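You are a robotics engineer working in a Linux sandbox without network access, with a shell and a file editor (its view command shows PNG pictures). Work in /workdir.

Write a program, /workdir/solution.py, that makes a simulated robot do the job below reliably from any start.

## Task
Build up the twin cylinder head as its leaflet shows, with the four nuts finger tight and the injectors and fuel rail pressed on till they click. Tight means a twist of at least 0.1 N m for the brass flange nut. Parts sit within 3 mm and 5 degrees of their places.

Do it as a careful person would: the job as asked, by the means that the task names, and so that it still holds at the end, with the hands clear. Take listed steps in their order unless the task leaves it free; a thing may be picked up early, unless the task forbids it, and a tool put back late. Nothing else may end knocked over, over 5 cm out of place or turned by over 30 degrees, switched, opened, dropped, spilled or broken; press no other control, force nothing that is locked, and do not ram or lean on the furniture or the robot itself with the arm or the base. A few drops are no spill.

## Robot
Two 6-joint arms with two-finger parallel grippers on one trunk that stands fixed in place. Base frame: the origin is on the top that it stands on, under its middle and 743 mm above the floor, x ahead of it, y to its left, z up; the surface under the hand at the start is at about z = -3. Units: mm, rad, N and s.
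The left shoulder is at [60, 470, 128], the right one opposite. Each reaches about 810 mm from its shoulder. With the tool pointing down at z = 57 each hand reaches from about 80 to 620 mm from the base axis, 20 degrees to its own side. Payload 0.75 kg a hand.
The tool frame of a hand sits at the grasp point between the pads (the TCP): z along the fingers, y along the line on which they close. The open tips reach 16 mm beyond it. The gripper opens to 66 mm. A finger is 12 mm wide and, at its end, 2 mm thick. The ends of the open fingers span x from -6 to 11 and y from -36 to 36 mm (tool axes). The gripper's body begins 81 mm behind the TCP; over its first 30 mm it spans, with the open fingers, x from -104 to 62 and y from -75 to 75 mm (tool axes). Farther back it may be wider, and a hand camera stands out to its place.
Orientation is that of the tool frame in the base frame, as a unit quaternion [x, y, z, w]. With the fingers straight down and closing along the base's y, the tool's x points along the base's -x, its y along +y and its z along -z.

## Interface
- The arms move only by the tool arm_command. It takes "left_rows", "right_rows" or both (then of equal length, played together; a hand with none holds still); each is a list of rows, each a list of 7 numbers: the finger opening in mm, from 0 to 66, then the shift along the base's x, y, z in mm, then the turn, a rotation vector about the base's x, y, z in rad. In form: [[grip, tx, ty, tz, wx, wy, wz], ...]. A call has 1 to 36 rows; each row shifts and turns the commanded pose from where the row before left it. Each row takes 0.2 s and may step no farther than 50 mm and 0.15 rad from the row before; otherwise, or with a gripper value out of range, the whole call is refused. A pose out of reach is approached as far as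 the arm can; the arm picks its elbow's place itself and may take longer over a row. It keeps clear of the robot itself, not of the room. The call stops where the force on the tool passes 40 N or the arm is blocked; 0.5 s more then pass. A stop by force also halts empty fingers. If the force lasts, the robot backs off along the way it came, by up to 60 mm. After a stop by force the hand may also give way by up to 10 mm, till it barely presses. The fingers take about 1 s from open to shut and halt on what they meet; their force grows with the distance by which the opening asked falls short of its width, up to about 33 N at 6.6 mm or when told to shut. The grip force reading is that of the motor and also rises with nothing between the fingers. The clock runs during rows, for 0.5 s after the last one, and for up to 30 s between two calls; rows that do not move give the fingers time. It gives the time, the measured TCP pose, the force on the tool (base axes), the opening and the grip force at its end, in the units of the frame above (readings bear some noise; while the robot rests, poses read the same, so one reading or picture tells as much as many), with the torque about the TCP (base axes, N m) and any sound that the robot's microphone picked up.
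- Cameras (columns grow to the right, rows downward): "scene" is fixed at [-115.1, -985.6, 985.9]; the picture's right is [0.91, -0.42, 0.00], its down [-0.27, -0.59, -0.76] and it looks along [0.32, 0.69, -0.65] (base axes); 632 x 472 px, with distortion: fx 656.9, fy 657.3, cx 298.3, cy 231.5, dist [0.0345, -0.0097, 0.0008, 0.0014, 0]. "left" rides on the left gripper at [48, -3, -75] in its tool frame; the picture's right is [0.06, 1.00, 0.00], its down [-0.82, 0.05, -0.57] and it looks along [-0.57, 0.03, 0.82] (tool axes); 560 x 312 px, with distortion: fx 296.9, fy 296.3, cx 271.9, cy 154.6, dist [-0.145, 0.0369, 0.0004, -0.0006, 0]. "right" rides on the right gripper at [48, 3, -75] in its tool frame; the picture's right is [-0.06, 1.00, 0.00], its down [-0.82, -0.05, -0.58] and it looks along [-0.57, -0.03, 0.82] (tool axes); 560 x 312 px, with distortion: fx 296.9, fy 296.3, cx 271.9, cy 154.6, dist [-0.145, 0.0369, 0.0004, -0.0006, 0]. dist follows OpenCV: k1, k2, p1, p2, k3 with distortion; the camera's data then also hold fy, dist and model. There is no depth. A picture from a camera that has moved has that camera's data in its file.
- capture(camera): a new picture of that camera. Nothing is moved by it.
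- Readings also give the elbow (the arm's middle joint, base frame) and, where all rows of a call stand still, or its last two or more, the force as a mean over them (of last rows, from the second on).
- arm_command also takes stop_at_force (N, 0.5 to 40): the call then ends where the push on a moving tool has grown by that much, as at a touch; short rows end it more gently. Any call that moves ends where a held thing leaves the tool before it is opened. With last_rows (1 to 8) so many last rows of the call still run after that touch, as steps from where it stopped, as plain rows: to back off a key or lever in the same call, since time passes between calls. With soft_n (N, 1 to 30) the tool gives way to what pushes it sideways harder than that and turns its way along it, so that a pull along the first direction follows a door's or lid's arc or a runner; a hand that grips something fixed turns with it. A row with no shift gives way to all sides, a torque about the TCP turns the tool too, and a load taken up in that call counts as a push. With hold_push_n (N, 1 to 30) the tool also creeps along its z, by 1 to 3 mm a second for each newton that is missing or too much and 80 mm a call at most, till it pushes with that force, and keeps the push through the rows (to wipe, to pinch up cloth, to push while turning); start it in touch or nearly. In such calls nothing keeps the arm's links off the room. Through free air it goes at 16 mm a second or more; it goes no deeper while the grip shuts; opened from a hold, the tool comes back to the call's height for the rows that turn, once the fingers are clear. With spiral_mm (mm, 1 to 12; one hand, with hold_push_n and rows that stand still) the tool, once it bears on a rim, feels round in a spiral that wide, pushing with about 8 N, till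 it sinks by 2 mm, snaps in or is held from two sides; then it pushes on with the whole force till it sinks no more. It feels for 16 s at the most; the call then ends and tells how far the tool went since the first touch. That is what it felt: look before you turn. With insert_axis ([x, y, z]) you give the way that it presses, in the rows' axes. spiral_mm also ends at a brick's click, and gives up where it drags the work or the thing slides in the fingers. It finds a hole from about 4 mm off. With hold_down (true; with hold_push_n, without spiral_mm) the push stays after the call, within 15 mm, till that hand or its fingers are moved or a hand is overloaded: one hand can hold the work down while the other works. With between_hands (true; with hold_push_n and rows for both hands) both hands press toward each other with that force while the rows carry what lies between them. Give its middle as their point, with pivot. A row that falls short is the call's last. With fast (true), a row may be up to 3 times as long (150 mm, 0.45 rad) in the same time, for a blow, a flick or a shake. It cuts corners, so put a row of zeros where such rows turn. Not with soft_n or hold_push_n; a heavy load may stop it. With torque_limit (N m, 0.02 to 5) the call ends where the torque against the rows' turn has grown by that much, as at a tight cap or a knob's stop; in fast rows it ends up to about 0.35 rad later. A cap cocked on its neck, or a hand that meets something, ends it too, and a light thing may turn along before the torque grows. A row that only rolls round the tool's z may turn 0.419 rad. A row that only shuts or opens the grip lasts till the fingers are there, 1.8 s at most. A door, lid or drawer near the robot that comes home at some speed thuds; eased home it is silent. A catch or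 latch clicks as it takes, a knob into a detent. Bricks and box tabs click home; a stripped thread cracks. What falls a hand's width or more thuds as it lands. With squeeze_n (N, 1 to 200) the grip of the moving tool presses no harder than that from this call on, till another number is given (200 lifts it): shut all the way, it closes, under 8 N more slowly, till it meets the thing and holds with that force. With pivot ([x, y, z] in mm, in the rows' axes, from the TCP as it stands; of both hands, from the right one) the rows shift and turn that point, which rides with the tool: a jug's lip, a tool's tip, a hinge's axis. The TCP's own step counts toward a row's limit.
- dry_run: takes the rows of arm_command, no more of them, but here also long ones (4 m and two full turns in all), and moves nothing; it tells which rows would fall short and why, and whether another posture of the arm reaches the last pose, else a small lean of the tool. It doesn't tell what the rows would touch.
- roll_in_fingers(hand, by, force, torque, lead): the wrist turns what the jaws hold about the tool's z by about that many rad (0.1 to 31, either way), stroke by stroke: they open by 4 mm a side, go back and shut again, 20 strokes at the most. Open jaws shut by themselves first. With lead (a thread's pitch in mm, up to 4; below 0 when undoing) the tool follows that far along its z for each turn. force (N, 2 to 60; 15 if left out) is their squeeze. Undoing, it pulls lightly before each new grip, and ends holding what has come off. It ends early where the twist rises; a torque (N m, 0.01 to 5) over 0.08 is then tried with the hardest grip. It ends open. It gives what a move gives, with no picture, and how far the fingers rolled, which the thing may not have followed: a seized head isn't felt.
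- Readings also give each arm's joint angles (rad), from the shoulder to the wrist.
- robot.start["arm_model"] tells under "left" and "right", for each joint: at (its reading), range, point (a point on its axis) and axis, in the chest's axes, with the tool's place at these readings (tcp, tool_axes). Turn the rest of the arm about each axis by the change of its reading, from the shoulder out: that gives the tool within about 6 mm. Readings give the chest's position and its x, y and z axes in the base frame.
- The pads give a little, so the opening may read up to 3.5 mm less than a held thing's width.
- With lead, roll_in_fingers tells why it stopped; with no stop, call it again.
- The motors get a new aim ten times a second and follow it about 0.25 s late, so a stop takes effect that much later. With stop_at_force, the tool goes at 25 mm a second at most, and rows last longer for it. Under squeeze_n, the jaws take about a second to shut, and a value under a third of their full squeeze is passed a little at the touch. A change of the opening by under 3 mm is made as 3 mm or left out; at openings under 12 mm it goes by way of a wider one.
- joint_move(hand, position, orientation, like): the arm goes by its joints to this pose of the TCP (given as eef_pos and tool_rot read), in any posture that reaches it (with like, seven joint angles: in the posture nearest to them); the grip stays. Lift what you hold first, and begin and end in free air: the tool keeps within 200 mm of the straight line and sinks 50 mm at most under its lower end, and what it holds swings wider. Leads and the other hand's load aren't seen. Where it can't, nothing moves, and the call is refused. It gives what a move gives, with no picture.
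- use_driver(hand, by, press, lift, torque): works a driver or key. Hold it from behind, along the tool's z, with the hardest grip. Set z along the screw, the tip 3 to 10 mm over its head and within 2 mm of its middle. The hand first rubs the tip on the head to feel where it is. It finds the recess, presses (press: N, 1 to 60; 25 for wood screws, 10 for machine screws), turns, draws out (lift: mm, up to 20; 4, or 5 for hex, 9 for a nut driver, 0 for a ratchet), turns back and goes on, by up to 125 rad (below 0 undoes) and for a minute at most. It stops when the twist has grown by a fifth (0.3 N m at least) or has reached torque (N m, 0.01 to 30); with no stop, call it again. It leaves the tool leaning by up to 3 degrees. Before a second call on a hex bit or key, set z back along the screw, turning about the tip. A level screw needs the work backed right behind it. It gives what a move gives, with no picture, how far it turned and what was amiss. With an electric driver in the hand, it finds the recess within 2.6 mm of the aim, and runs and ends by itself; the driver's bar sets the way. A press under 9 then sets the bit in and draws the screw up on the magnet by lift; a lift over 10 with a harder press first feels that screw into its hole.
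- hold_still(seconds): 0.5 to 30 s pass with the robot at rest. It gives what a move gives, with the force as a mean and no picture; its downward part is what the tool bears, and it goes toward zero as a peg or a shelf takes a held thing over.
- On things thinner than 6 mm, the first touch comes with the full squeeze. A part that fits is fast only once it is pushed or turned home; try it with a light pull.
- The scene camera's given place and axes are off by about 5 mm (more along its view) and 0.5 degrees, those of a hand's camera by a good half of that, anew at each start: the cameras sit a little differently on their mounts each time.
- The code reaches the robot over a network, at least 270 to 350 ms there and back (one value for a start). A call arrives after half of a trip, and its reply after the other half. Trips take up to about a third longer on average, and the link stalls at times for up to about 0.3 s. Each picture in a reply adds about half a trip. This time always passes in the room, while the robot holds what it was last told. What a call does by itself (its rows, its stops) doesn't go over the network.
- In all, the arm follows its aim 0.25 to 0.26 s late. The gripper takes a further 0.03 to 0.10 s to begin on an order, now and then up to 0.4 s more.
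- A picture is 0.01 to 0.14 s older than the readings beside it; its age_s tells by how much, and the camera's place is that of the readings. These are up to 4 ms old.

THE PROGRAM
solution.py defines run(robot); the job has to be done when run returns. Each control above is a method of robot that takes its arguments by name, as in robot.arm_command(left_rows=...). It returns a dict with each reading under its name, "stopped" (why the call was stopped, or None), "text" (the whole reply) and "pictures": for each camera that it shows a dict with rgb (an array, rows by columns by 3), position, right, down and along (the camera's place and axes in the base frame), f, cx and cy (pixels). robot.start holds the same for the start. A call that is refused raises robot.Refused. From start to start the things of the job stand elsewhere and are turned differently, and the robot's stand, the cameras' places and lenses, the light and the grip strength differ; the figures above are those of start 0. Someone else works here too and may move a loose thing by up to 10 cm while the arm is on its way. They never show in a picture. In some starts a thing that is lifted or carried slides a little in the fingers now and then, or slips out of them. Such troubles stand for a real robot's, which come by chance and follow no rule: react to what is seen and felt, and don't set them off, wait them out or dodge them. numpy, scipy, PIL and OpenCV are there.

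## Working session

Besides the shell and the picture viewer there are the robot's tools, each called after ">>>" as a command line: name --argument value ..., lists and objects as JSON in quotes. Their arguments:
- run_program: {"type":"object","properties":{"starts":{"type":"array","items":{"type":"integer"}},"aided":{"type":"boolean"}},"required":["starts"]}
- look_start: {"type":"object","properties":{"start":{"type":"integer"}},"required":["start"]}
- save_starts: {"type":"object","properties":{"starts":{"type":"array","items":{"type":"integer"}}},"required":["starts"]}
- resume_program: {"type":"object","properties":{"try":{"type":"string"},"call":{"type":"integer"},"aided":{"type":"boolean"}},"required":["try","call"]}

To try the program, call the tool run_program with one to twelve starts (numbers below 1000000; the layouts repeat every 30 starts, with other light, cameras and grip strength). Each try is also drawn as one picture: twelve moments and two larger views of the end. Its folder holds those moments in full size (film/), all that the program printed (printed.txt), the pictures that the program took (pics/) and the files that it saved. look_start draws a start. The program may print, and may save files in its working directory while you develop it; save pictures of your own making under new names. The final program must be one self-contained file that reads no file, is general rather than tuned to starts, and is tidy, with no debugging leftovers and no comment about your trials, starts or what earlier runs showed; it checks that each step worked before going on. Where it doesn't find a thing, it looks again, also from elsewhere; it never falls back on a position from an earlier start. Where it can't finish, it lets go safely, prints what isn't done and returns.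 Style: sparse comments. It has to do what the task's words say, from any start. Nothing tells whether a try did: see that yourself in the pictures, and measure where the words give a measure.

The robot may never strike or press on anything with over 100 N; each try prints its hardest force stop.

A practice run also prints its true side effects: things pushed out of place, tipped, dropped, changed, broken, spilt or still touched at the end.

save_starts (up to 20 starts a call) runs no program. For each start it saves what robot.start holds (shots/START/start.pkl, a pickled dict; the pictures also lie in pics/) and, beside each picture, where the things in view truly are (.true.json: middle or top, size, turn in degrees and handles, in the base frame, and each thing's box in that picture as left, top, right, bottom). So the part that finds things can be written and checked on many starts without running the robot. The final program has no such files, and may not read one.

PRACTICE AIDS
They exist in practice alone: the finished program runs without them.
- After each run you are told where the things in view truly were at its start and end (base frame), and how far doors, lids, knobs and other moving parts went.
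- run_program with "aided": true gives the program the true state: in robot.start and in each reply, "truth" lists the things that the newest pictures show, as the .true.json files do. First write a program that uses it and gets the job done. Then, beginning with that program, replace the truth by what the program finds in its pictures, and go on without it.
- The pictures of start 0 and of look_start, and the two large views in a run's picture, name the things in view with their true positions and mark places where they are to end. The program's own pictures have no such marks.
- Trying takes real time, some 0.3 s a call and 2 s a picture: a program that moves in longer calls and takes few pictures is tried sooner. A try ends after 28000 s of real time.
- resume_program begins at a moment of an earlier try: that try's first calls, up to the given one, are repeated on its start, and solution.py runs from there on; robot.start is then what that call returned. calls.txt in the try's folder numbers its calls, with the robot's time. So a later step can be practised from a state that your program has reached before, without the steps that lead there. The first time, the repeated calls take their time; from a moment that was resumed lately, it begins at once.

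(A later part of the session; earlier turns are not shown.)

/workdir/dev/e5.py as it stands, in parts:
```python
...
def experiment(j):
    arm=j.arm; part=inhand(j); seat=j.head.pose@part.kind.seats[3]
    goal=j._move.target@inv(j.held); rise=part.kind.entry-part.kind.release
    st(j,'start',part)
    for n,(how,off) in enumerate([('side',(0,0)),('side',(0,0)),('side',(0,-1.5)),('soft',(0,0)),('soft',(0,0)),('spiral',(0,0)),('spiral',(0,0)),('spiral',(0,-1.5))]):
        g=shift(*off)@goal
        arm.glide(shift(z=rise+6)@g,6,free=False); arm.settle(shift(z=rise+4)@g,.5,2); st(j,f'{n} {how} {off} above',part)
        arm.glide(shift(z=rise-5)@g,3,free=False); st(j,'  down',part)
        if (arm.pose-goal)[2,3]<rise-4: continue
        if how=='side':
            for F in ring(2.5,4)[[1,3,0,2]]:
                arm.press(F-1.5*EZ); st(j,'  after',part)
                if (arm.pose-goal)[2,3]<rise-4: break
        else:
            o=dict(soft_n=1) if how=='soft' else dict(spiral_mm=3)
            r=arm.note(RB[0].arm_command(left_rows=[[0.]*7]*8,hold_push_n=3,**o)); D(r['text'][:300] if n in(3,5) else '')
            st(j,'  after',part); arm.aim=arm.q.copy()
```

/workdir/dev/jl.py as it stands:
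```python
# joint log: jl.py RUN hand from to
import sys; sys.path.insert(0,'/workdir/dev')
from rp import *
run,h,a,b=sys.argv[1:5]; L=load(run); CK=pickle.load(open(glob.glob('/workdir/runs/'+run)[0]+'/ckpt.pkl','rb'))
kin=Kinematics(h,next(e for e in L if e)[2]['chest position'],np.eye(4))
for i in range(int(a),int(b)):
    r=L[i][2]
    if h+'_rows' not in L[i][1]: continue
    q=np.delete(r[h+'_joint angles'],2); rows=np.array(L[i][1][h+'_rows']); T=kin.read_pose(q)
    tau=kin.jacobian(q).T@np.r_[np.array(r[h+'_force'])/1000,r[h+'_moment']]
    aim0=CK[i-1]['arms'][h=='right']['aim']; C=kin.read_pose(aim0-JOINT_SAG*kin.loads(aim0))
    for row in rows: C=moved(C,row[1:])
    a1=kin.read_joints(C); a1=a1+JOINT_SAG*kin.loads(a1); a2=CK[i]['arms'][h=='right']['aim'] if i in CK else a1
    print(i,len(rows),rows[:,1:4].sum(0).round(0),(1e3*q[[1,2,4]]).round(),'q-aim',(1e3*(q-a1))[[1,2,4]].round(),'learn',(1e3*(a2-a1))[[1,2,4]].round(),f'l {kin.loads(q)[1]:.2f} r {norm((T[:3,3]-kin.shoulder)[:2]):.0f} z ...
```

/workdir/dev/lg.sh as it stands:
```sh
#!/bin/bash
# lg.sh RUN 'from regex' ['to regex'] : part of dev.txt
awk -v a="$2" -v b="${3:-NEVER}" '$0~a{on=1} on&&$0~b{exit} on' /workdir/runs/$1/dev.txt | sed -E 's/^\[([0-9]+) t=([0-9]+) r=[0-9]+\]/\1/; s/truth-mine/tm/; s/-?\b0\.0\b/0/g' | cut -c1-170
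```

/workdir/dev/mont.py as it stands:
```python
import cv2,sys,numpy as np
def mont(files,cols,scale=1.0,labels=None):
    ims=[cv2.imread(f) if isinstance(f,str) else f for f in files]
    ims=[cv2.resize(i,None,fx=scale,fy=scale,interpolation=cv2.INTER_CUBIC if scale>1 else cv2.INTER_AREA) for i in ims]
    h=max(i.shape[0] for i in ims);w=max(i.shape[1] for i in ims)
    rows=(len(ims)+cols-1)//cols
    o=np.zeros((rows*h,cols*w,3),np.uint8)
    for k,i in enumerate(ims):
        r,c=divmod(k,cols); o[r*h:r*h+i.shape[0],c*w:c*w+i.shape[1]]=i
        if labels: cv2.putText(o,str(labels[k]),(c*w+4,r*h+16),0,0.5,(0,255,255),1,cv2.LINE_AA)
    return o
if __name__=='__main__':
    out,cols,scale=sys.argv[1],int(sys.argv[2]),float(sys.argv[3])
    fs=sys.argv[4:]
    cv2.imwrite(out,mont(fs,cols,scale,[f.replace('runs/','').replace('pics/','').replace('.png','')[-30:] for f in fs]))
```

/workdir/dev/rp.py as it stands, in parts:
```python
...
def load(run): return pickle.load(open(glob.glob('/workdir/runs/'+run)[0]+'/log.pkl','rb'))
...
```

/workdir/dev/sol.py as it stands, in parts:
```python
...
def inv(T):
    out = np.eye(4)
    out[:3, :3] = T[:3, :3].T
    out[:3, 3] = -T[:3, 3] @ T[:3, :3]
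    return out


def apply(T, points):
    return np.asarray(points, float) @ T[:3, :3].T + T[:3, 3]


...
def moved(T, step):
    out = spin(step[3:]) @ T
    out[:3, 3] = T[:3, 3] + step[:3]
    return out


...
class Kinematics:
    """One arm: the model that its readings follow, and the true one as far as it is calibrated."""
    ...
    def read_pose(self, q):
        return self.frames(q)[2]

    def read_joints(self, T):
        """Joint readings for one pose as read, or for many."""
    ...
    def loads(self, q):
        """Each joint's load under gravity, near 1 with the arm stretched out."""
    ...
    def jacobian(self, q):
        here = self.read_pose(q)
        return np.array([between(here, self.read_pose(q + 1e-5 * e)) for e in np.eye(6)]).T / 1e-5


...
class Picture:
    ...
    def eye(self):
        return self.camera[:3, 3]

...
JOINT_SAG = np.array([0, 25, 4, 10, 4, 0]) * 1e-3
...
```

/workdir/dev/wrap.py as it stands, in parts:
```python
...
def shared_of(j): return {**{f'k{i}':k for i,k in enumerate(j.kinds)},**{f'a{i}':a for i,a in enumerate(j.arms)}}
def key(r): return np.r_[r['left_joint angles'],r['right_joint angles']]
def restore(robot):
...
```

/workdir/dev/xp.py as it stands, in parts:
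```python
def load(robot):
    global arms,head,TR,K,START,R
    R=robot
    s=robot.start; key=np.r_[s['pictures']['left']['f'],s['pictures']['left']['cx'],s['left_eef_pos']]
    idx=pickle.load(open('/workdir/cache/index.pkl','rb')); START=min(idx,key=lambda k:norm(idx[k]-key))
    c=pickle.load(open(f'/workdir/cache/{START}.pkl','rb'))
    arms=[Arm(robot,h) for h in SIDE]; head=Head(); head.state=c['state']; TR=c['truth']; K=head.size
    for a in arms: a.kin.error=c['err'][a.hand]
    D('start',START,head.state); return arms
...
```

```bash
cd /workdir && cat src/f_find.py && sed -i 's/aim0=CK\[i-1\]/aim0=CK[max(k for k in CK if k<i)]/' dev/jl.py && python3 dev/jl.py 025_start52 left 88 125; echo; python3 dev/jl.py 025_start43 left 88 104
```

```text
# ---------------------------------------------------------------- finding parts

ROOM_LOW, ROOM_HIGH, CELL = np.array([-60.0, -760.0]), np.array([840.0, 760.0]), 2.0


def mosaic(pictures, tone, z):
    """Plan of a tone at the level z, mostly from the steepest views of each spot."""
    xs, ys = (np.arange(a + 1.5 * CELL, b, 4 * CELL) for a, b in zip(ROOM_LOW, ROOM_HIGH))
    points = grid(xs, ys, [z]).reshape(len(xs), len(ys), 3)
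    total, count = 0.0, 1e-3
    for picture in pictures:
        coarse = np.dstack([picture.project(points), unit(picture.eye - points)[..., 2] ** 4])
        u, v, weight = cv2.split(cv2.resize(coarse.astype(np.float32), None, fx=4, fy=4))
        total = total + weight * cv2.remap(picture.tones[tone], u, v, cv2.INTER_LINEAR) / 255
        count = count + weight * cv2.remap(picture.clear, u, v, cv2.INTER_NEAREST)
    return total / count


def grow(image, mm):
    cells = 2 * int(round(mm / CELL)) + 1
    return cv2.dilate(image, cv2.getStructuringElement(cv2.MORPH_ELLIPSE, (cells, cells)))


def cells(points):
    index = np.rint((np.clip(points[..., :2], ROOM_LOW, ROOM_HIGH - CELL) - ROOM_LOW) / CELL).astype(np.int32)
    return index[..., 0], index[..., 1]


def footprint(points, half):
    patch = np.zeros((2 * half + 1,) * 2, np.float32)
    patch[tuple((points[:, :2] / CELL + half).round().astype(int).T)] = 1
    return cv2.morphologyEx(patch, cv2.MORPH_CLOSE, np.ones((5, 5)))


def likeness(shape, picture, pose):
    return agreement(shape, picture, pose)[0]


def locate(kind, picture, poses, reach, spread=None, keep=2):
    """Likeness and pose of the best fit near any of these poses."""
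    fits = []
    for pose in search(kind.shape, picture, poses, reach, [EX, EY], keep):
        for _ in range(2):
            pose = refine(kind.shape, picture, pose, kind.freedom(pose, spread))
        fits.append((likeness(kind.shape, picture, pose), pose))
    return max(fits, key=lambda fit: fit[0])


def locate_seated(kind, picture, seat):
    """The same for a part on its seat, unless it is plainly better seen over it, square or cocked."""
    middle, tilt = shift(*kind.shape.middle), 4 / kind.shape.radius
    cocked = [np.eye(4)] + [middle @ spin(way) @ inv(middle) for way in ring(tilt, 6 if tilt > 0.15 else 4)]
    spread = (0.6, 0.6, 2, max(kind.lying[3], 0.03), 0.03, 0.05)
    yaws = np.arange(36 if isinstance(kind, Injector) else 1) * np.pi / 18
    low = locate(kind, picture, [shift(z=z) @ seat @ turn(2, yaw) for z in (0, 2) for yaw in yaws], 1.5, spread)
    high = locate(kind, picture, [shift(z=z) @ seat @ T for z in np.arange(4, kind.entry + 3, 2) for T in cocked], 1.5,
                  spread, 4)
    return high if high[0] > 1.2 * low[0] else low


def locate_gripped(shape, picture, pose):
    """The pose of a part on which the fingers have just closed."""
    axes = picture.tool[:3, :3]
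    along = unit(np.cross(axes[:, 1], EZ))
    freedom = np.c_[leeway((.25, .5, .25, .03, .005, .02), axes), np.r_[1.5 * along, 0, 0, 0]]
    fits = [refine(shape, picture, shift(*distance * along) @ pose, freedom) for distance in (0, -1.5, 1.5)]
    return fits[np.argmax([crispness(shape, picture, fit) for fit in fits] * np.array([1.1, 1, 1]))]


def locate_held(shape, picture, pose, sag):
    """The same pose again, unless the part has plainly slid (down, or along sag in tool axes) or pivoted."""
    axes, tip = picture.tool[:3, :3], picture.tool @ shift(TIP_X, 0, TIP_Z - 4)
    tight = leeway((.25, .25, .25, .005, .005, .005), axes)
    ways = np.array([sag, -axes[2]]) * [1, 0, 1] @ axes.T
    pivot = np.r_[np.cross(axes[:, 1], apply(pose, shape.middle) - tip[:3, 3]), axes[:, 1]]
    freedom = np.c_[tight, 2 * np.c_[ways, 0 * ways].T, 0.03 * pivot]
    poses = [tip @ turn(1, arc / max(shape.radius, 30)) @ inv(tip) @ pose for arc in both(0, 2, 4, 7)]
    fits = [refine(shape, picture, start, freedom) for start in search(shape, picture, poses, 10, ways, 3) + [pose]]
    merits = [crispness(shape, picture, fit) - 0.4 * norm(between(pose, fit)[3:]) for fit in fits]
    unmoved = crispness(shape, picture, refine(shape, picture, pose, tight, (2, 2)))
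    return fits[np.argmax(merits)] if max(merits) > unmoved + 0.12 else pose


class Survey:
    """Pictures of the bench, and what can be found in them."""

    def __init__(self, head, pictures):
        self.head, self.pictures, self.casting = head, pictures, head_shape(head.size)
        self.bare = (mosaic(pictures, MAT, head.bench) > 0.3).astype(np.uint8)
        self.on_mat = np.uint8(cv2.blur(self.bare.astype(np.float32), (45, 45)) > 0.08)
        self.cradle = self.find_cradle()
        self.on_mat[cells(apply(self.cradle, grid(np.arange(-140, 140), np.arange(-100, 100), [0])))] = 1
        outline = (apply(head.pose, self.casting.corners)[:, 1::-1] - ROOM_LOW[::-1]) / CELL
        cv2.fillConvexPoly(self.on_mat, cv2.convexHull(outline.astype(np.int32)), 0)

    def find_cradle(self):
        """The camshaft's cradle, which is bolted down square to the head, off its gear end."""
        outline = np.vstack([grid(np.linspace(-117, 117, 24), both(31), [0]), grid(both(117), both(0, 10, 20), [0])])
        outward = 5 * np.trunc(outline / [117, 31, 1])
        spots = grid(np.arange(-100, 100, CELL), np.arange(170, 330, CELL), [-DECK_HEIGHT * self.head.size])
        outer, inner = (self.bare[cells(apply(self.head.pose, spots[:, None] + outline * self.head.size + step))].mean(1)
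                        for step in (2 * outward, -outward))
        return self.head.pose @ shift(*spots[outer - inner > (outer - inner).max() - 0.08].mean(0))

    def guesses(self, kind, rest, level, count):
        """Places and turns at which a patch of the part's tone has its outline."""
        faces = kind.shape.faces
        upward = faces[:, 3:6] @ rest[2, :3] > (0.6 if kind.tone == STEEL else 0.1)
        top = apply(rest, faces[upward & (faces[:, 6] == kind.tone), :3])
        plan = mosaic(self.pictures, kind.tone, level + top[:, 2].mean())
        half, steps = int((kind.shape.radius + 14) / CELL), int(kind.shape.radius / 2) + 1
        best, yaws = np.zeros_like(plan), np.zeros_like(plan)
        for yaw in np.arange(steps) * 2 * np.pi / steps:
            body = footprint(apply(turn(2, yaw) @ rest, faces[:, :3]), half)
            window = grow(body, kind.surround) / grow(body, kind.surround).sum()
            patch = cv2.blur(footprint(apply(turn(2, yaw), top), half), (3, 3))
            patch -= (patch * window).sum()
            spread = cv2.filter2D(plan ** 2, -1, window) - cv2.filter2D(plan, -1, window) ** 2
            response = cv2.filter2D(plan, -1, patch * window) / np.sqrt((spread + 0.01) * (patch ** 2 * window).sum())
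            response *= 1 - cv2.filter2D(self.bare, cv2.CV_32F, body / body.sum())
            yaws[response > best] = yaw
            best = np.maximum(best, response)
        peaks = np.argwhere((best >= grow(best, 8 + kind.shape.radius / 10)) & (best > 0.15) & (self.on_mat > 0))
        peaks = peaks[np.argsort(-best[tuple(peaks.T)])[:count]]
        return [shift(*(ROOM_LOW + CELL * peak), level) @ turn(2, yaws[tuple(peak)]) for peak in peaks]

    def witnesses(self, shape, pose, count=3):
        """The pictures with the fullest, nearest and steepest view of a shape."""
        points = apply(pose, shape.faces[::len(shape.faces) // 30 + 1, :3])
        middle, back, merits = points.mean(0), inv(self.head.pose), []
        for picture in self.pictures:
            seen = picture.sees(points)
            if seen.any():
                seen &= self.casting.unhidden(apply(back, points + 2 * EZ), apply(back, picture.eye))
            merits.append(seen.mean() ** 4 * (picture.eye[2] - middle[2]) ** 2 / norm(picture.eye - middle) ** 3)
        return [self.pictures[i] for i in np.argsort(merits)[::-1][:count] if merits[i] > 0.3 * max(merits)]

    def find(self, kind, rests):
        """Likeness and pose of all that looks like this sort of part, the best first."""
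        found, shape = [], kind.shape
        yaws = (np.array([[0], [np.pi]]) + np.array([-1, 0, 1]) * 5 / shape.radius).ravel()
        for rest in rests:
            for guess in self.guesses(kind, rest, self.head.bench, 8):
                fits = [locate(kind, view, [guess @ turn(2, yaw) @ rest for yaw in yaws], max(10, shape.radius / 2.3))
                        for view in self.witnesses(shape, guess @ rest)]
                fits.sort(key=lambda fit: -fit[0])
                if fits:
                    found.append((np.mean([score for score, _ in fits[:2]]), fits[0][1]))
        distinct = []
        for score, pose in sorted(found, key=lambda fit: -fit[0]):
            if all(norm(apply(pose, shape.middle) - apply(other, shape.middle)) > 14 for _, other in distinct):
                distinct.append((score, pose))
        return distinct


88 5 [ -8.  -4. -36.] [ 508. 1456. 1265.] q-aim [-17.  -9.  -1.] learn [ 1. -1. -2.] l 1.03 r 465 z 55 tau -1.4 
90 5 [ -4.  -4. -20.] [ 529. 1496. 1208.] q-aim [-17.  -4.   3.] learn [ 0. -0. -0.] l 1.03 r 462 z 34 tau -0.8 
91 1 [ 4. -3.  3.] [ 531. 1494. 1204.] q-aim [-15.   6.   3.] learn [ 0. -0.  0.] l 1.04 r 463 z 34 tau 0.1 
92 1 [ 4.  0. 16.] [ 531. 1494. 1203.] q-aim [20.  6.  2.] learn [ 1. -0. -0.] l 1.04 r 463 z 34 tau 1.1 
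93 1 [0. 1. 0.] [ 531. 1494. 1203.] q-aim [20.  6.  2.] learn [ 1. -0. -0.] l 1.04 r 463 z 33 tau 1.0 
94 1 [0. 0. 0.] [ 531. 1492. 1203.] q-aim [19.  4.  2.] learn [ 0. -0. -0.] l 1.04 r 463 z 34 tau 0.2 
96 6 [-2.  1. 30.] [ 515. 1466. 1274.] q-aim [44. 19. -9.] learn [23. 11. -6.] l 1.03 r 459 z 49 tau 4.7 
97 4 [ 2. -3. 14.] [ 492. 1450. 1286.] q-aim [21.  3.  3.] learn [ 1. -2.  3.] l 1.03 r 463 z 64 tau 4.9 
98 36 [ -41. -126.  145.] [ 709.  478. 1890.] q-aim [  98. -228.  154.] learn [-138.  738. -450.] l 1.17 r 532 z 230 tau 4.8 
99 17 [-27. -68. -72.] [ 831.  253. 1939.] q-aim [ 110. -995.  610.] learn [ 115. -931.  562.] l 1.21 r 550 z 233 tau 3.3 
101 12 [  1. -16. -90.] [ 817.  562. 1752.] q-aim [ 123. -336.  332.] learn [ 134. -334.  332.] l 1.24 r 557 z 153 tau 4.2 in row 5 
102 1 [0. 0. 6.] [ 817.  565. 1747.] q-aim [ 0.  3. -5.] learn [ 0.  0. -0.] l 1.25 r 558 z 152 tau 3.1 
103 6 [-2.  5. 33.] [ 841.  461. 1833.] q-aim [ 23.  16. -12.] learn [ 2. -2.  1.] l 1.25 r 554 z 169 tau 3.3 
104 36 [ 51. 152.  42.] [ 843.  543. 1838.] q-aim [ 390. -380.   32.] learn [ 401. -379.   32.] l 1.25 r 543 z 145 tau 4.4 in row 5 
105 1 [0. 0. 6.] [ 850.  529. 1847.] q-aim [  7. -14.   9.] learn [ 0.  0. -0.] l 1.25 r 543 z 145 tau 3.1 
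106 6 [-3.  6. 33.] [ 864.  401. 1950.] q-aim [ 31. -44.  22.] learn [ 2. -2.  1.] l 1.24 r 538 z 174 tau 5.3 
107 36 [ 55. 138.  50.] [ 770.  552. 1965.] q-aim [ 312. -363.  139.] learn [ 322. -361.  139.] l 1.20 r 514 z 184 tau 2.6 in row 7 
108 1 [-0.  1.  6.] [ 768.  555. 1962.] q-aim [-2.  3. -3.] learn [ 0.  0. -0.] l 1.20 r 514 z 184 tau -0.7 
109 6 [-3.  7. 32.] [ 789.  428. 2065.] q-aim [ 24. -17.  11.] learn [ 2. -2.  1.] l 1.19 r 508 z 209 tau 5.6 
110 36 [ 73. 120.  14.] [ 798.  583. 2028.] q-aim [ 351. -352.  201.] learn [ 361. -351.  200.] l 1.21 r 499 z 164 tau 4.6 in row 5 
111 15 [-11. 358. 161.] [-337. 1569. 1731.] q-aim [ 16. -24.  13.] learn [0. 0. 0.] l 0.40 r 276 z 334 tau -0.3 

88 5 [  9.  -1. -19.] [ 504. 1627.  691.] q-aim [-18.   4.   5.] learn [ 0. -0. -0.] l 1.04 r 521 z 21 tau -0.3 
89 1 [-3.  3. -6.] [ 508. 1627.  684.] q-aim [-18.  -8.   0.] learn [ 0. -1. -2.] l 1.04 r 522 z 20 tau -0.8 
90 1 [-1.  1. -1.] [ 510. 1628.  688.] q-aim [-16.  -7.  -2.] learn [ 0. -0.  1.] l 1.04 r 521 z 18 tau -0.7 
91 1 [0. 0. 0.] [ 510. 1628.  691.] q-aim [-16.  -7.   0.] learn [ 0. -0. -0.] l 1.04 r 520 z 18 tau -3.4 
93 6 [ 4. -4. 52.] [ 478. 1609.  763.] q-aim [36. 17. -4.] learn [16.  9. -1.] l 1.03 r 516 z 35 tau 5.2 
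94 4 [ 3. -2. 12.] [ 461. 1599.  771.] q-aim [19.  7.  4.] learn [ 1. -0.  4.] l 1.03 r 519 z 47 tau 4.5 
95 28 [-135.    8.  -28.] [ 286. 1836.  937.] q-aim [-13. -38.  52.] learn [  3. -27.  44.] l 0.86 r 423 z 52 tau 0.8 
97 5 [ -3.   0. -28.] [ 319. 1890.  833.] q-aim [-20.  -6.   6.] learn [-2.  1.  1.] l 0.86 r 421 z 24 tau 0.9 
98 5 [ 0.  0. -5.] [ 330. 1892.  822.] q-aim [-17.  -8.   6.] learn [ 0. -0. -0.] l 0.86 r 421 z 19 tau 0.8 
99 1 [0. 0. 0.] [ 330. 1892.  817.] q-aim [-17.  -8.   1.] learn [ 0. -0. -0.] l 0.87 r 422 z 20 tau -0.8 
100 5 [ 8.  3. 39.] [ 276. 1881.  876.] q-aim [11.  4. -1.] learn [-5. -2.  1.] l 0.85 r 420 z 44 tau 1.0 
101 5 [ 1. 11. 31.] [ 209. 1857.  969.] q-aim [16.  5.  0.] learn [-0. -1.  2.] l 0.82 r 414 z 76 tau 1.1 
102 34 [-60. -34. -26.] [ 386. 1691. 1306.] q-aim [-19. -14.   6.] learn [-1. -6.  3.] l 0.91 r 409 z 69 tau -1.0 Traceback (most recent call last):
  File "/workdir/dev/jl.py", line 7, in <module>
    r=L[i][2]
      ~^^^
IndexError: list index out of range
```

```bash
cd /workdir && cat > /tmp/a.py <<'E'
import sys; sys.path.insert(0,'/workdir/dev')
from rp import *
L=load('025_start52')
for i in (97,98,99,101):
    r=L[i][2]; print(i,r['text'][:420].replace('\n',' | ')); print(r['left_eef_pos'],r['left_force'],r['left_joint angles'])
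    rows=np.array(L[i][1]['left_rows']); print(np.cumsum(rows[:,1:4],0).round(0)[::2].T)
E
python3 /tmp/a.py; dev/lg.sh 025_start52 install | head -20
```

```text
97 t: 198.9 | left_eef_pos: [427.6, 189.3, 63.5] | left_tool_rot: [0.867, -0.476, -0.041, 0.14] | left_force: [2.0, -1.5, -10.5] | left_moment: [0.2, 0.14, -0.05] | left_finger_gap: 32.8 | left_grasp_force: 33.2 | left_joint angles: [0.531, 0.492, 0.0, 1.45, 0.297, 1.286, 2.573] | left_elbow: [228.1, 371.9, 363.7] | right_eef_pos: [340.0, -410.0, 332.2] | right_tool_rot: [-0.111, 0.987, 0.014, 0.112] | right_force: [2.5, -0.5, 2.9] | right_mom
[427.6, 189.3, 63.5] [2.0, -1.5, -10.5] [0.531, 0.492, 0.0, 1.45, 0.297, 1.286, 2.573]
[[-0.  2.]
 [-0. -3.]
 [-1. 14.]]
98 t: 207.1 | left_eef_pos: [394.3, 57.1, 230.8] | left_tool_rot: [0.243, 0.969, 0.008, 0.048] | left_force: [-6.1, 8.9, -11.5] | left_moment: [-0.18, -0.18, -0.04] | left_finger_gap: 32.8 | left_grasp_force: 33.1 | left_joint angles: [0.916, 0.709, 0.0, 0.478, -0.075, 1.89, 0.4] | left_elbow: [206.2, 279.1, 317.0] | right_eef_pos: [339.9, -410.0, 332.3] | right_tool_rot: [-0.111, 0.987, 0.014, 0.112] | right_force: [3.8, 0.9, 2.4] | right_mom
[394.3, 57.1, 230.8] [-6.1, 8.9, -11.5] [0.916, 0.709, 0.0, 0.478, -0.075, 1.89, 0.4]
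[[  -0.    4.    3.   -4.   -5.   -5.   -6.   -8.  -10.  -12.  -14.  -16.  -19.  -23.  -26.  -30.  -34.  -38.]
 [  -0.   -3.   -3.    3.   -0.  -10.  -19.  -28.  -37.  -46.  -55.  -64.  -74.  -83.  -93. -102. -112. -121.]
 [   0.   41.   97.  152.  149.  148.  147.  146.  145.  144.  144.  144.  143.  143.  144.  144.  144.  145.]]
99 t: 210.2 | left_eef_pos: [363.5, 11.5, 233.0] | left_tool_rot: [0.651, 0.748, 0.088, 0.09] | left_force: [-1.1, 2.3, -6.7] | left_moment: [-0.17, 0.09, 0.01] | left_finger_gap: 32.8 | left_grasp_force: 33.0 | left_joint angles: [1.068, 0.831, 0.0, 0.253, -0.244, 1.939, -0.468] | left_elbow: [186.1, 240.8, 286.0] | left hand out of reach, approached as far as the arm can: row 11 (row 11: the arm is stretched; short by 7.0 mm and 0.087 
[363.5, 11.5, 233.0] [-1.1, 2.3, -6.7] [1.068, 0.831, 0.0, 0.253, -0.244, 1.939, -0.468]
[[ -2.  -8. -13. -19. -25. -32. -32. -27. -27.]
 [ -5. -14. -24. -33. -42. -51. -56. -67. -68.]
 [  0.   1.   2.   3.   5.   6. -10. -59. -72.]]
101 t: 212.8 | left_eef_pos: [366.0, 4.5, 152.7] | left_tool_rot: [0.663, 0.739, 0.108, 0.042] | left_force: [-2.1, 3.0, -7.7] | left_moment: [-0.08, 0.08, 0.05] | left_finger_gap: 32.8 | left_grasp_force: 33.2 | left_joint angles: [1.072, 0.817, 0.0, 0.562, -0.237, 1.752, -0.435] | left_elbow: [184.0, 241.9, 289.8] | right_eef_pos: [339.9, -410.0, 332.2] | right_tool_rot: [-0.111, 0.987, 0.014, 0.112] | right_force: [-0.3, 0.1, -0.7] | right_m
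[366.0, 4.5, 152.7] [-2.1, 3.0, -7.7] [1.072, 0.817, 0.0, 0.562, -0.237, 1.752, -0.435]
[[ -4.  -4.  -3.  -2.  -1.   1.]
 [  8.   3.  -1.  -6. -10. -16.]
 [ 28.   9. -10. -29. -49. -90.]]
82 == install camshaft [0 0 28.7]
82 plan left cost 17 grip 26 from [424.6 189.4 20.6] stage [100.0 112.3 19.4]
85  spot 0.56 [-1.2 0.5 -0.1] z -2.9 tm [3.6 -5.9 1.5] tilt 10 yaw 121.0
85 plan left cost 16 grip 24 from [423.4 189.9 20.5] SEAT
87  spot 0.44 [-0.1 0.4 0.3] z -2.6 tm [3.7 -6.3 1.2] tilt 10 yaw 121.0
89  spot 0.20 [0.1 -0.3 0.3] z -1.9 tm [3.6 -6.0 0.9] tilt 10 yaw 121.0
95  grasp 0.03 gap -0.3 [-0.6 0.1 0.1][0 0.1 0.3] at [40.9 230.7 -57.8] tm [3.8 -6.5 0.9] tilt 10 yaw 121.0
99   ! {'left hand out of reach, approached as far as the arm can': 'row 11 (row 11: the arm is stretched; short by 7.0 mm and 0.087 rad)'}
100  feel 0.00 gap -0.3 [-0.6 0.1 0.1][0 0.1 0.3] at [-1.4 23.1 140.9] tm [0.6 8.5 1.4] tilt 13 yaw -86.0
101   ! {'stopped': 'stopped in row 5 (left hand): the arm was blocked'}
101 SETBACK in lower : the arm was blocked
104   ! {'stopped': 'stopped in row 5 (left hand): the force on the tool passed its limit at 40 N (the readings are from after the stop)'}
104 SETBACK in travel : the arm was blocked
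107   ! {'stopped': 'stopped in row 7 (left hand): the arm was blocked'}
107 SETBACK in travel : the arm was blocked
110   ! {'stopped': 'stopped in row 5 (left hand): the arm was blocked'}
110 SETBACK in travel : the arm was blocked
110 SETBACK in install : camshaft: the arm was blocked
111 end cpu 25.07
```

```bash
cd /workdir && cat > dev/pay.py <<'E'
# joint lag while the camshaft is held, against the truly commanded pose
import sys,re; sys.path.insert(0,'/workdir/dev')
from rp import *
for d in sorted(glob.glob('/workdir/runs/'+sys.argv[1])):
    try: L=pickle.load(open(d+'/log.pkl','rb')); CK=pickle.load(open(d+'/ckpt.pkl','rb'))
    except Exception as e: continue
    C=None; print(d.split('/')[-1])
    for i,e in enumerate(L):
        if e is None: continue
        if e[3].get('tag')=='grasp' and e[3].get('kind')=='Camshaft' or (C is None and e[3].get('kind')=='Camshaft' and e[3].get('tag')=='feel' and L[i-1][1].get(e[1]['camera']+'_rows',[[1]])[0][0]==0 and len(L[i-1][1][e[1]['camera']+'_rows'])==1):
            h=e[1]['camera']; kin=Kinematics(h,next(x for x in L if x)[2]['chest position'],np.eye(4))
            aim0=CK[max(k for k in CK if k<i)]['arms'][h=='right']['aim']; C=kin.read_pose(aim0-JOINT_SAG*kin.loads(aim0)); k=e[3]['size']
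            com=apply(inv(e[3]['tool'])@e[3]['pose'],[-38*k,0,0]); continue
        if C is None or h+'_rows' not in e[1]: continue
        r=e[2]; rows=np.array(e[1][h+'_rows'])
        if rows[0,0]>0 or r['stopped'] or any('out of reach' in x for x in r): C=None; continue
        A=[]
        for row in rows: C=moved(C,row[1:]); a=kin.read_joints(C); A.append(a+JOINT_SAG*kin.loads(a))
        q=np.delete(r[h+'_joint angles'],2); T=kin.read_pose(q); F=np.array([0,0,-5*k**3])
        tau=kin.jacobian(q).T@np.r_[F,np.cross(T[:3,:3]@com,F)]/1000
        way=np.sign(A[-1]-A[max(-len(A),-4)]) if len(A)>1 else np.zeros(6)
        print(f' {i} k{k:.2f} n{len(rows)} l{kin.loads(q)[1]:.2f} tau',tau[[1,2,4]].round(1),'way',way[[1,2,4]].astype(int),'lag',(1e3*(q-A[-1]))[[1,2,4]].round().astype(int))
E
python3 dev/pay.py '02[015]*' | sed 's/  */ /g'
```

```text
021_start12
 199 k1.02 n6 l1.00 tau [2.6 1.6 0.1] way [-1 -1 1] lag [50 10 4]
 200 k1.02 n25 l1.10 tau [2.8 1.7 0.1] way [-1 1 -1] lag [-14 11 3]
 202 k1.02 n5 l1.11 tau [2.8 1.7 0.1] way [ 1 1 -1] lag [-11 8 -2]
 203 k1.02 n1 l1.11 tau [2.8 1.7 0.1] way [0 0 0] lag [-10 7 -5]
 204 k1.02 n1 l1.11 tau [2.8 1.7 0.1] way [0 0 0] lag [-10 7 -3]
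 205 k1.02 n1 l1.11 tau [2.8 1.7 0.1] way [0 0 0] lag [-8 12 4]
 206 k1.02 n1 l1.11 tau [2.8 1.7 0.1] way [0 0 0] lag [30 20 2]
 207 k1.02 n1 l1.11 tau [2.8 1.7 0.1] way [0 0 0] lag [33 2 0]
 208 k1.02 n6 l1.11 tau [2.8 1.7 0.1] way [ 1 1 -1] lag [-7 3 2]
 210 k1.02 n5 l1.11 tau [2.8 1.7 0.1] way [ 1 1 -1] lag [-7 -1 8]
 212 k1.02 n5 l1.11 tau [2.8 1.7 0.1] way [ 1 1 -1] lag [-9 0 3]
021_start17
 275 k0.92 n6 l0.83 tau [1.7 1.2 0.1] way [-1 -1 1] lag [35 10 -2]
 276 k0.92 n33 l1.20 tau [2.2 1.2 0. ] way [-1 1 -1] lag [40 0 5]
 278 k0.92 n4 l1.18 tau [2.1 1.2 0.1] way [-1 1 -1] lag [35 7 0]
 279 k0.92 n1 l1.18 tau [2.2 1.3 0.1] way [0 0 0] lag [-5 17 0]
 280 k0.92 n7 l1.18 tau [2.2 1.3 0.1] way [ 1 1 -1] lag [-8 0 2]
 282 k0.92 n5 l1.18 tau [2.2 1.3 0.1] way [ 1 1 -1] lag [-5 -6 10]
 284 k0.92 n5 l1.18 tau [2.1 1.3 0.1] way [ 1 1 -1] lag [ -4 -12 15]
 286 k0.92 n5 l1.18 tau [2.2 1.3 0.1] way [ 1 1 -1] lag [ -4 -11 12]
 288 k0.92 n4 l1.18 tau [2.2 1.3 0.1] way [ 1 1 -1] lag [ -3 -13 15]
 290 k0.92 n5 l1.18 tau [2.2 1.3 0.1] way [ 1 1 -1] lag [ -4 -18 18]
025_start35
025_start43
 93 k0.93 n6 l1.03 tau [2.2 1.4 0.3] way [-1 -1 1] lag [36 17 -4]
 94 k0.93 n4 l1.03 tau [2.2 1.4 0.3] way [-1 -1 1] lag [35 16 3]
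 95 k0.93 n28 l0.86 tau [ 1.6 1. -0.1] way [ 1 1 -1] lag [-8 -6 7]
 97 k0.93 n5 l0.86 tau [ 1.6 1. -0.1] way [ 1 1 -1] lag [-10 -3 5]
 98 k0.93 n5 l0.86 tau [ 1.6 0.9 -0.1] way [ 1 1 -1] lag [-9 -4 7]
 111 k0.93 n6 l0.86 tau [ 1.5 0.9 -0.2] way [-1 -1 1] lag [36 7 -4]
 112 k0.93 n36 l0.90 tau [1.9 1.4 0.2] way [ 1 -1 -1] lag [-1 10 4]
 113 k0.93 n30 l1.26 tau [2.6 1.6 0.4] way [ 1 -1 1] lag [-2 1 8]
 115 k0.93 n4 l1.27 tau [2.6 1.6 0.4] way [ 1 -1 1] lag [-7 7 1]
 116 k0.93 n1 l1.28 tau [2.6 1.6 0.4] way [0 0 0] lag [-4 4 8]
 117 k0.93 n1 l1.28 tau [2.6 1.6 0.4] way [0 0 0] lag [-4 4 9]
 118 k0.93 n6 l1.27 tau [2.6 1.6 0.4] way [ 1 1 -1] lag [-5 -3 5]
 119 k0.93 n5 l1.27 tau [2.6 1.6 0.4] way [ 1 1 -1] lag [-7 -8 6]
025_start52
 96 k1.03 n6 l1.03 tau [ 2.6 1.5 -0.1] way [-1 -1 1] lag [44 19 -9]
 97 k1.03 n4 l1.03 tau [ 2.6 1.6 -0. ] way [-1 -1 1] lag [42 16 -4]
 98 k1.03 n36 l1.17 tau [ 2.8 1.5 -0. ] way [ 1 -1 1] lag [-8 13 -2]
025_start59
 99 k0.92 n6 l1.07 tau [ 1.8 1. -0.1] way [-1 -1 1] lag [38 16 -7]
 100 k0.92 n4 l1.07 tau [ 1.9 1. -0.1] way [-1 -1 1] lag [38 18 -9]
 101 k0.92 n36 l0.98 tau [ 1.7 1. -0.1] way [-1 1 -1] lag [ 26 23 -17]
 102 k0.92 n21 l0.94 tau [1.8 1.2 0.1] way [ 1 1 -1] lag [-10 13 -9]
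 104 k0.92 n5 l0.92 tau [1.8 1.2 0.2] way [ 1 1 -1] lag [ -2 2 -12]
 105 k0.92 n5 l0.92 tau [1.8 1.2 0.2] way [ 1 1 -1] lag [ -4 2 -12]
 120 k0.92 n6 l1.07 tau [ 1.8 0.9 -0.2] way [-1 -1 1] lag [ 37 17 -10]
 121 k0.92 n4 l1.07 tau [ 1.8 0.9 -0.2] way [-1 -1 1] lag [34 10 -1]
 122 k0.92 n36 l0.98 tau [1.9 1.3 0.2] way [-1 1 -1] lag [29 10 -2]
 123 k0.92 n5 l0.98 tau [1.9 1.3 0.1] way [ 1 1 -1] lag [-13 5 1]
 125 k0.92 n5 l0.98 tau [1.9 1.3 0.2] way [ 1 1 -1] lag [-8 2 5]
 126 k0.92 n1 l0.98 tau [1.9 1.3 0.2] way [0 0 0] lag [29 6 1]
 127 k0.92 n5 l0.97 tau [1.9 1.3 0.2] way [ 1 1 -1] lag [-13 8 -1]
 128 k0.92 n5 l0.97 tau [1.9 1.3 0.2] way [ 1 1 -1] lag [-10 6 4]
 129 k0.92 n4 l0.97 tau [1.9 1.3 0.2] way [ 1 1 -1] lag [-7 3 -3]
```

```bash
cd /workdir && ls runs | grep -E '^02' ; dev/lg.sh 025_start35 install | head -24
```

```text
020_start1
020_start12
020_start17
020_start2
020_start29
020_start5
021_start12
021_start17
022_start17
023_start17
024_start12
025_start35
025_start43
025_start52
025_start59
82 == install camshaft [0 0 28.7]
82 plan left cost 28 grip 9 from [489.4 185.3 21.9] stage [461.0 393.6 21.0]
85 SETBACK in spot : it wasn't where it should be
95  found 0.42@490,186/1 0.22@833,286/1 0.17@476,186/1 0.15@357,240/1 0.14@479,124/1 0.12@619,112/1
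106  found 0.44@490,186/1 0.26@491,194/1 0.19@373,274/1 0.15@391,599/1 0.15@640,-50/1 0.15@481,120/1
106 seek camshaft [462.2 171.7 76.6] missing 0 [490.2 185.5 20.7] up 1.0
106 plan left cost 28 grip 9 from [490.2 185.5 20.7] stage [461.0 393.6 21.0]
109 SETBACK in spot : it wasn't where it should be
119  found 0.41@490,186/1 0.20@835,314/1 0.17@485,188/1 0.16@392,273/1 0.15@357,239/1 0.14@482,124/1
130  found 0.43@490,186/1 0.26@488,194/1 0.24@352,720/1 0.18@373,280/1 0.14@481,120/1 0.14@371,239/1
163  found 0.43@490,186/1 0.26@488,194/1 0.18@373,280/1 0.16@390,284/1 0.16@673,-136/1 0.14@481,120/1
163 seek camshaft [464.1 171.0 76.3] missing 0 [488.3 193.7 38.2] up 1.0
163 plan left cost 21 grip 8 from [488.3 193.7 38.2] stage [461.0 393.6 21.0]
165 SETBACK in spot : it wasn't where it should be
175  found 0.42@490,186/1 0.18@485,187/1 0.15@357,239/1 0.15@482,124/1 0.14@392,273/1 0.13@681,183/1
186  found 0.43@489,185/1 0.26@488,194/1 0.23@378,718/1 0.18@371,256/1 0.16@500,225/1 0.14@371,240/1
219  found 0.43@489,185/1 0.26@488,194/1 0.19@370,253/1 0.16@389,284/1 0.14@481,121/1 0.12@674,-141/1
219 seek camshaft [462.5 178.8 89.0] missing 0 [489.1 185.3 22.2] up 1.0
219 plan left cost 28 grip 9 from [489.1 185.3 22.2] stage [461.0 393.6 21.0]
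222 SETBACK in spot : it wasn't where it should be
232  found 0.42@490,185/1 0.19@834,319/1 0.15@474,190/1 0.14@357,239/1 0.14@617,113/1 0.13@482,124/1
243  found 0.42@490,185/1 0.26@491,193/1 0.20@379,716/1 0.15@371,239/1 0.14@481,120/1 0.13@359,572/1
276  found 0.42@490,185/1 0.26@491,193/1 0.16@860,321/1 0.15@371,239/1 0.14@319,559/1 0.14@481,120/1
276 seek camshaft [463.1 171.8 74.5] missing 0 [491.4 193.1 38.7] up 1.0
```

```bash
cd /workdir && dev/lg.sh 020_start5 'install camshaft' | head -12; cat > /tmp/a.py <<'E'
import sys; sys.path.insert(0,'/workdir/dev')
from rp import *
L=load('020_start5'); h='left'
kin=Kinematics(h,L[0][2]['chest position'],np.eye(4))
i0=next(i for i,e in enumerate(L) if e[3].get('kind')=='Camshaft')
for i in range(i0,i0+22):
    if h+'_rows' not in L[i][1]: continue
    r=L[i][2]; rows=np.array(L[i][1]['left_rows']); q=np.delete(r['left_joint angles'],2)
    tau=kin.jacobian(q).T@np.r_[np.array(r[h+'_force'])/1000,r[h+'_moment']]
    print(i,r['t'],len(rows),rows[0,0],rows[:,1:4].sum(0).round(0),r['left_eef_pos'],q[[1,2,4]],f'{tau[1]:.1f} {tau[2]:.1f}',(r['stopped'] or '')[:70],[t['centre'] for t in r.get('truth') or [] if 'camsh' in t['name']][:1])
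E
python3 /tmp/a.py
```

```text
216 == install camshaft 0
216 plan left cost 8 grip 10 from [489.3 184.4 21.8] SEAT
219  spot 0.46 [0.2 0.3 1.1] z 0.9 tm [1.5 -11.8 -1.9] tilt 13 yaw 83.0
221  spot 0.37 [-0.3 -0.2 0.4] z 1.4 tm [1.8 -11.6 -2.2] tilt 13 yaw 83.0
226  feel 0.15 alt 0.37 gap 0.6 [0.4 0 0.3][0.1 -0.1 -0.1] at [146.2 147.5 -57.8] tm [1.3 -11.4 -2.4] tilt 13 yaw 83.0
228   ! {'stopped': 'stopped in row 5 (left hand): the arm was blocked'}
228 SETBACK in travel : the arm was blocked
236 plan left cost 8 grip 11 from [489.3 184.4 21.8] SEAT
238  spot 0.32 [0.3 1.1 0.5] z -0.2 tm [1.3 -10.6 -1.3] tilt 9 yaw 81.0
240  spot 0.36 [-0.2 -0.2 0.3] z -0.1 tm [1.5 -10.4 -1.5] tilt 9 yaw 81.0
245  feel 0.26 alt 0.36 gap 0.6 [0 0 0.4][0.3 -0.1 0.3] at [146.4 148.2 -58.9] tm [1.4 -10.3 -1.3] tilt 9 yaw 81.0
247   ! {'stopped': 'stopped in row 5 (left hand): the arm was blocked'}
220 427.1 5 45.24330282642739 [-12.  -9. -13.] [498.5, 183.5, 45.7] [0.71 1.15 1.35] -0.1 -2.0  [[491.0, 173.0, 21.0]]
222 428.8 1 45.24330282642739 [-2. -0.  0.] [496.5, 182.6, 45.4] [0.69 1.18 1.31] -0.3 -2.0  [[491.0, 173.0, 21.0]]
223 430.7 5 45.24330282642739 [ -6.  -5. -39.] [492.4, 177.4, 28.3] [0.7  1.22 1.26] -0.8 -0.9  [[491.0, 173.0, 21.0]]
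224 431.7 1 45.24330282642739 [ 1. -0. -1.] [492.0, 178.0, 25.7] [0.7  1.22 1.26] -0.8 -0.2  [[491.0, 173.0, 21.0]]
225 433.5 1 0.0 [0. 0. 0.] [492.3, 177.7, 25.7] [0.7  1.22 1.25] -4.4 -2.8  [[491.0, 173.0, 21.0]]
227 436.1 6 0.0 [ 3. -2. 53.] [488.2, 180.4, 33.4] [0.7  1.19 1.32] 6.0 3.0  [[486.0, 177.0, 29.0]]
228 438.0 36 0.0 [-176.  -21.  170.] [471.4, 186.7, 30.9] [0.7  1.21 1.38] 2.3 1.0 stopped in row 5 (left hand): the arm was blocked; the commanded pose  [[469.0, 183.0, 26.0]]
229 439.0 1 0.0 [ 1. -1.  5.] [471.9, 186.7, 30.8] [0.7  1.21 1.38] 3.0 1.5  [[469.0, 183.0, 26.0]]
230 441.2 6 0.0 [ 2. -1. 37.] [470.0, 187.0, 41.2] [0.7  1.18 1.44] 6.4 2.9  [[467.0, 184.0, 36.0]]
231 442.9 4 0.0 [ 20.  -9. -21.] [493.2, 178.6, 45.1] [0.79 1.02 1.5 ] 5.2 4.8  [[490.0, 175.0, 41.0]]
232 444.5 4 0.0 [ -2.  -0. -23.] [494.9, 178.9, 32.5] [0.8  1.03 1.47] 1.1 0.5  [[492.0, 175.0, 28.0]]
233 446.8 7 0.0 [-2. -2. -9.] [494.0, 178.9, 25.5] [0.8  1.06 1.44] -5.9 -3.0  [[491.0, 175.0, 21.0]]
234 448.1 1 41.3 [0. 0. 0.] [493.4, 175.0, 25.5] [0.8  1.06 1.44] -0.8 -0.6  [[491.0, 175.0, 21.0]]
235 449.9 5 41.3 [12.  3. 48.] [499.9, 177.7, 51.2] [0.79 1.   1.49] 1.3 1.0  [[491.0, 175.0, 21.0]]
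236 451.8 5 57.3 [ 7. 11.  9.] [509.1, 187.6, 79.7] [0.78 0.92 1.58] 1.0 2.0  [[491.0, 175.0, 21.0]]
237 459.9 36 63.24330282642739 [ 0. -2. -5.] [510.6, 186.2, 77.9] [0.81 0.86 1.63] 0.9 2.1  [[491.0, 175.0, 21.0]]
239 462.5 5 45.24330282642739 [-10.  -8. -15.] [499.1, 177.9, 44.2] [0.79 1.02 1.47] -0.9 -2.5  [[491.0, 175.0, 21.0]]
```

```bash
cd /workdir && sed -n 1,135p src/b_pic.py
```

```text
# ---------------------------------------------------------------- pictures

STEEL, DARK, BRASS, GREEN, RED, MAT = range(6)
WAYS = 8


def camera_pose(data):
    T = shift(*data["position"])
    T[:3, :3] = Rotation.from_matrix(np.array([data["right"], data["down"], data["along"]]).T).as_matrix()
    return T


def finger_sections(gap):
    """Corners of one finger (on the +y side) in sections from its tip to its root."""
    sections = [(TIP_Z, -2.5, 8.5, 0.0, 1.0), (-20, -13, 19, 1.5, 13), (-48, -23, 27, 3, 22),
                (-58, -26, 33, 4, 25), (-68, -28, 35, 5, 25), (-80, -25, 25, 5, 25)]
    return np.array([grid([x0, x1], [gap / 2 + y0, gap / 2 + y1], [z]) for z, x0, x1, y0, y1 in sections])


def sample(image, uv):
    flat = np.asarray(uv, np.float32).reshape(-1, 1, 2)
    parts = [cv2.remap(image, flat[i:i + 30000], None, cv2.INTER_LINEAR) for i in range(0, len(flat), 30000)]
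    return np.concatenate(parts).reshape(np.shape(uv)[:-1] + image.shape[2:])


def ramp(values, start, end):
    return np.clip((values - start) / (end - start), 0, 1)


class Picture:
    def __init__(self, data, kin=None, gap=OPEN):
        self.rgb = np.asarray(data["rgb"], np.uint8)
        self.focal = np.array([data["f"], data.get("fy", data["f"])])
        self.centre = np.array([data["cx"], data["cy"]])
        self.dist = np.array(data.get("dist", np.zeros(5)), float)
        self.kin, self.gap = kin, gap
        self.camera, self.tool = camera_pose(data), None
        self.marks = []
        self.clear = np.ones(self.rgb.shape[:2], np.uint8)
        if kin:
            self.q = kin.read_joints(self.camera @ inv(kin.mount))
            self.slack = np.zeros(6)
            self.update()
            self.mask_fingers()

    def update(self):
        self.tool, self.camera = self.kin.true_poses(self.q + self.slack)

    def mask_fingers(self):
        self.clear[:] = 0
        self.clear[1:-1, 1:-1] = 1
        corners = finger_sections(self.gap)[:5]
        fine = np.concatenate([np.linspace(a, b, 4) for a, b in zip(corners, corners[1:])])
        for side in (1, -1):
            uv = self.project(apply(self.tool, fine * [1, side, 1]))
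            for a, b in zip(uv, uv[1:]):
                cv2.fillConvexPoly(self.clear, cv2.convexHull(np.vstack([a, b]).round().astype(np.int32)), 0)
        self.clear = cv2.erode(self.clear, np.ones((3, 3)))

    @property
    @functools.lru_cache(4)
    def smooth(self):
        return cv2.GaussianBlur(self.rgb.astype(np.float32), (0, 0), 0.7)

    @property
    @functools.lru_cache(2)
    def grey(self):
        return self.smooth.mean(2)

    @property
    @functools.lru_cache(64)
    def tones(self):
        """Maps (0 to 255) of each tone, judged by how the colour differs from the mat's."""
        r, g, b = np.log((self.smooth + 10) / (self.kin.mat + 10)).transpose(2, 0, 1)
        warm, cold = cv2.blur(r - g, (3, 3)), cv2.blur(b - g, (3, 3))
        even = cv2.morphologyEx(cv2.blur(g, (2, 2)), cv2.MORPH_GRADIENT, np.ones((3, 3))) < 0.2
        mat = even & (abs(warm + 0.05) < 0.17) & (abs(cold) < 0.1) & (warm + cold < 0.17) & (abs(g + 0.25) < 0.65)
        maps = [ramp(r, 0.15, 0.45) * ramp(b - g, -0.15, 0) * ramp(r - g, 0.6, 0.45) * ramp(r - g, -0.15, -0.05),
                ramp(g, 0, -0.4) * ramp(r - g, 0.6, 0.45),
                ramp(r - b, 0.15, 0.35) * ramp(b - g, -0.02, -0.12) * ramp(r - g, 0.75, 0.6) * ramp(r - g, -0.05, 0.05),
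                ramp(g - np.maximum(r, b) - 0.2 * ramp(g, -0.2, -0.5), 0.05, 0.2),
                ramp(r - g, 0.35, 0.6),
                cv2.morphologyEx(mat * self.clear, cv2.MORPH_OPEN, np.ones((7, 7)))]
        return (255 * np.array(maps)).astype(np.uint8) * self.clear

    @property
    def eye(self):
        return self.camera[:3, 3]

    def pixels(self, local):
        x = local[..., :2] / np.maximum(local[..., 2:], 1e-3)
        r2 = np.minimum((x * x).sum(-1, keepdims=True), 2.5)
        k1, k2, p1, p2, k3 = self.dist
        skew = np.array([p2, p1])
        x = np.clip(x, -9, 9)
        x = x * (1 + r2 * (k1 + r2 * (k2 + r2 * k3)) + 2 * (x @ skew)[..., None]) + r2 * skew
        return x * self.focal + self.centre

    def project(self, points):
        return self.pixels((points - self.eye) @ self.camera[:3, :3])

    def rays(self, uv):
        x = ((np.asarray(uv, float) - self.centre) / self.focal).reshape(-1, 1, 2)
        x = cv2.undistortPointsIter(x, np.eye(3), self.dist, None, None, (cv2.TERM_CRITERIA_COUNT, 12, 0))[:, 0]
        return (np.c_[x, np.ones(len(x))] @ self.camera[:3, :3].T).reshape(np.shape(uv)[:-1] + (3,))

    def hit(self, uv, z):
        """Where the rays through these pixels meet the level z."""
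        rays = self.rays(uv)
        return self.eye + rays * (z - self.eye[2]) / np.minimum(rays[..., 2:], -1e-3)

    def sees(self, points):
        return sample(self.clear, self.project(points)) > 0.99

    def dark_spots(self):
        """Pixel outlines of the round dark spots on light ground."""
        ground = cv2.morphologyEx(self.grey, cv2.MORPH_CLOSE, cv2.getStructuringElement(cv2.MORPH_ELLIPSE, (31, 31)))
        dark = ((self.grey < 0.62 * ground) & (ground > 50)).astype(np.uint8)
        spots = []
        for outline in cv2.findContours(dark, cv2.RETR_LIST, cv2.CHAIN_APPROX_NONE)[0]:
            area = cv2.contourArea(outline)
            if len(outline) >= 8 and 6 < area < 900:
                _, (a, b), _ = cv2.fitEllipse(outline)
                if area > 0.85 * np.pi * a * b / 4 and b < 3 * a:
                    spots.append(outline[:, 0].astype(float))
        return spots

    def hole_centre(self, T, radius, start=None):
        """Exact pixel of a dark disc's middle that should lie at pose T, or None if it isn't wholly seen."""
        middle = self.project(T[:3, 3])
        circle = ring(1, 24)
        spokes = self.project(apply(T, circle * radius)) - middle
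        if norm(spokes).min() < 1.8:
            return None
        uv = middle if start is None else start
```

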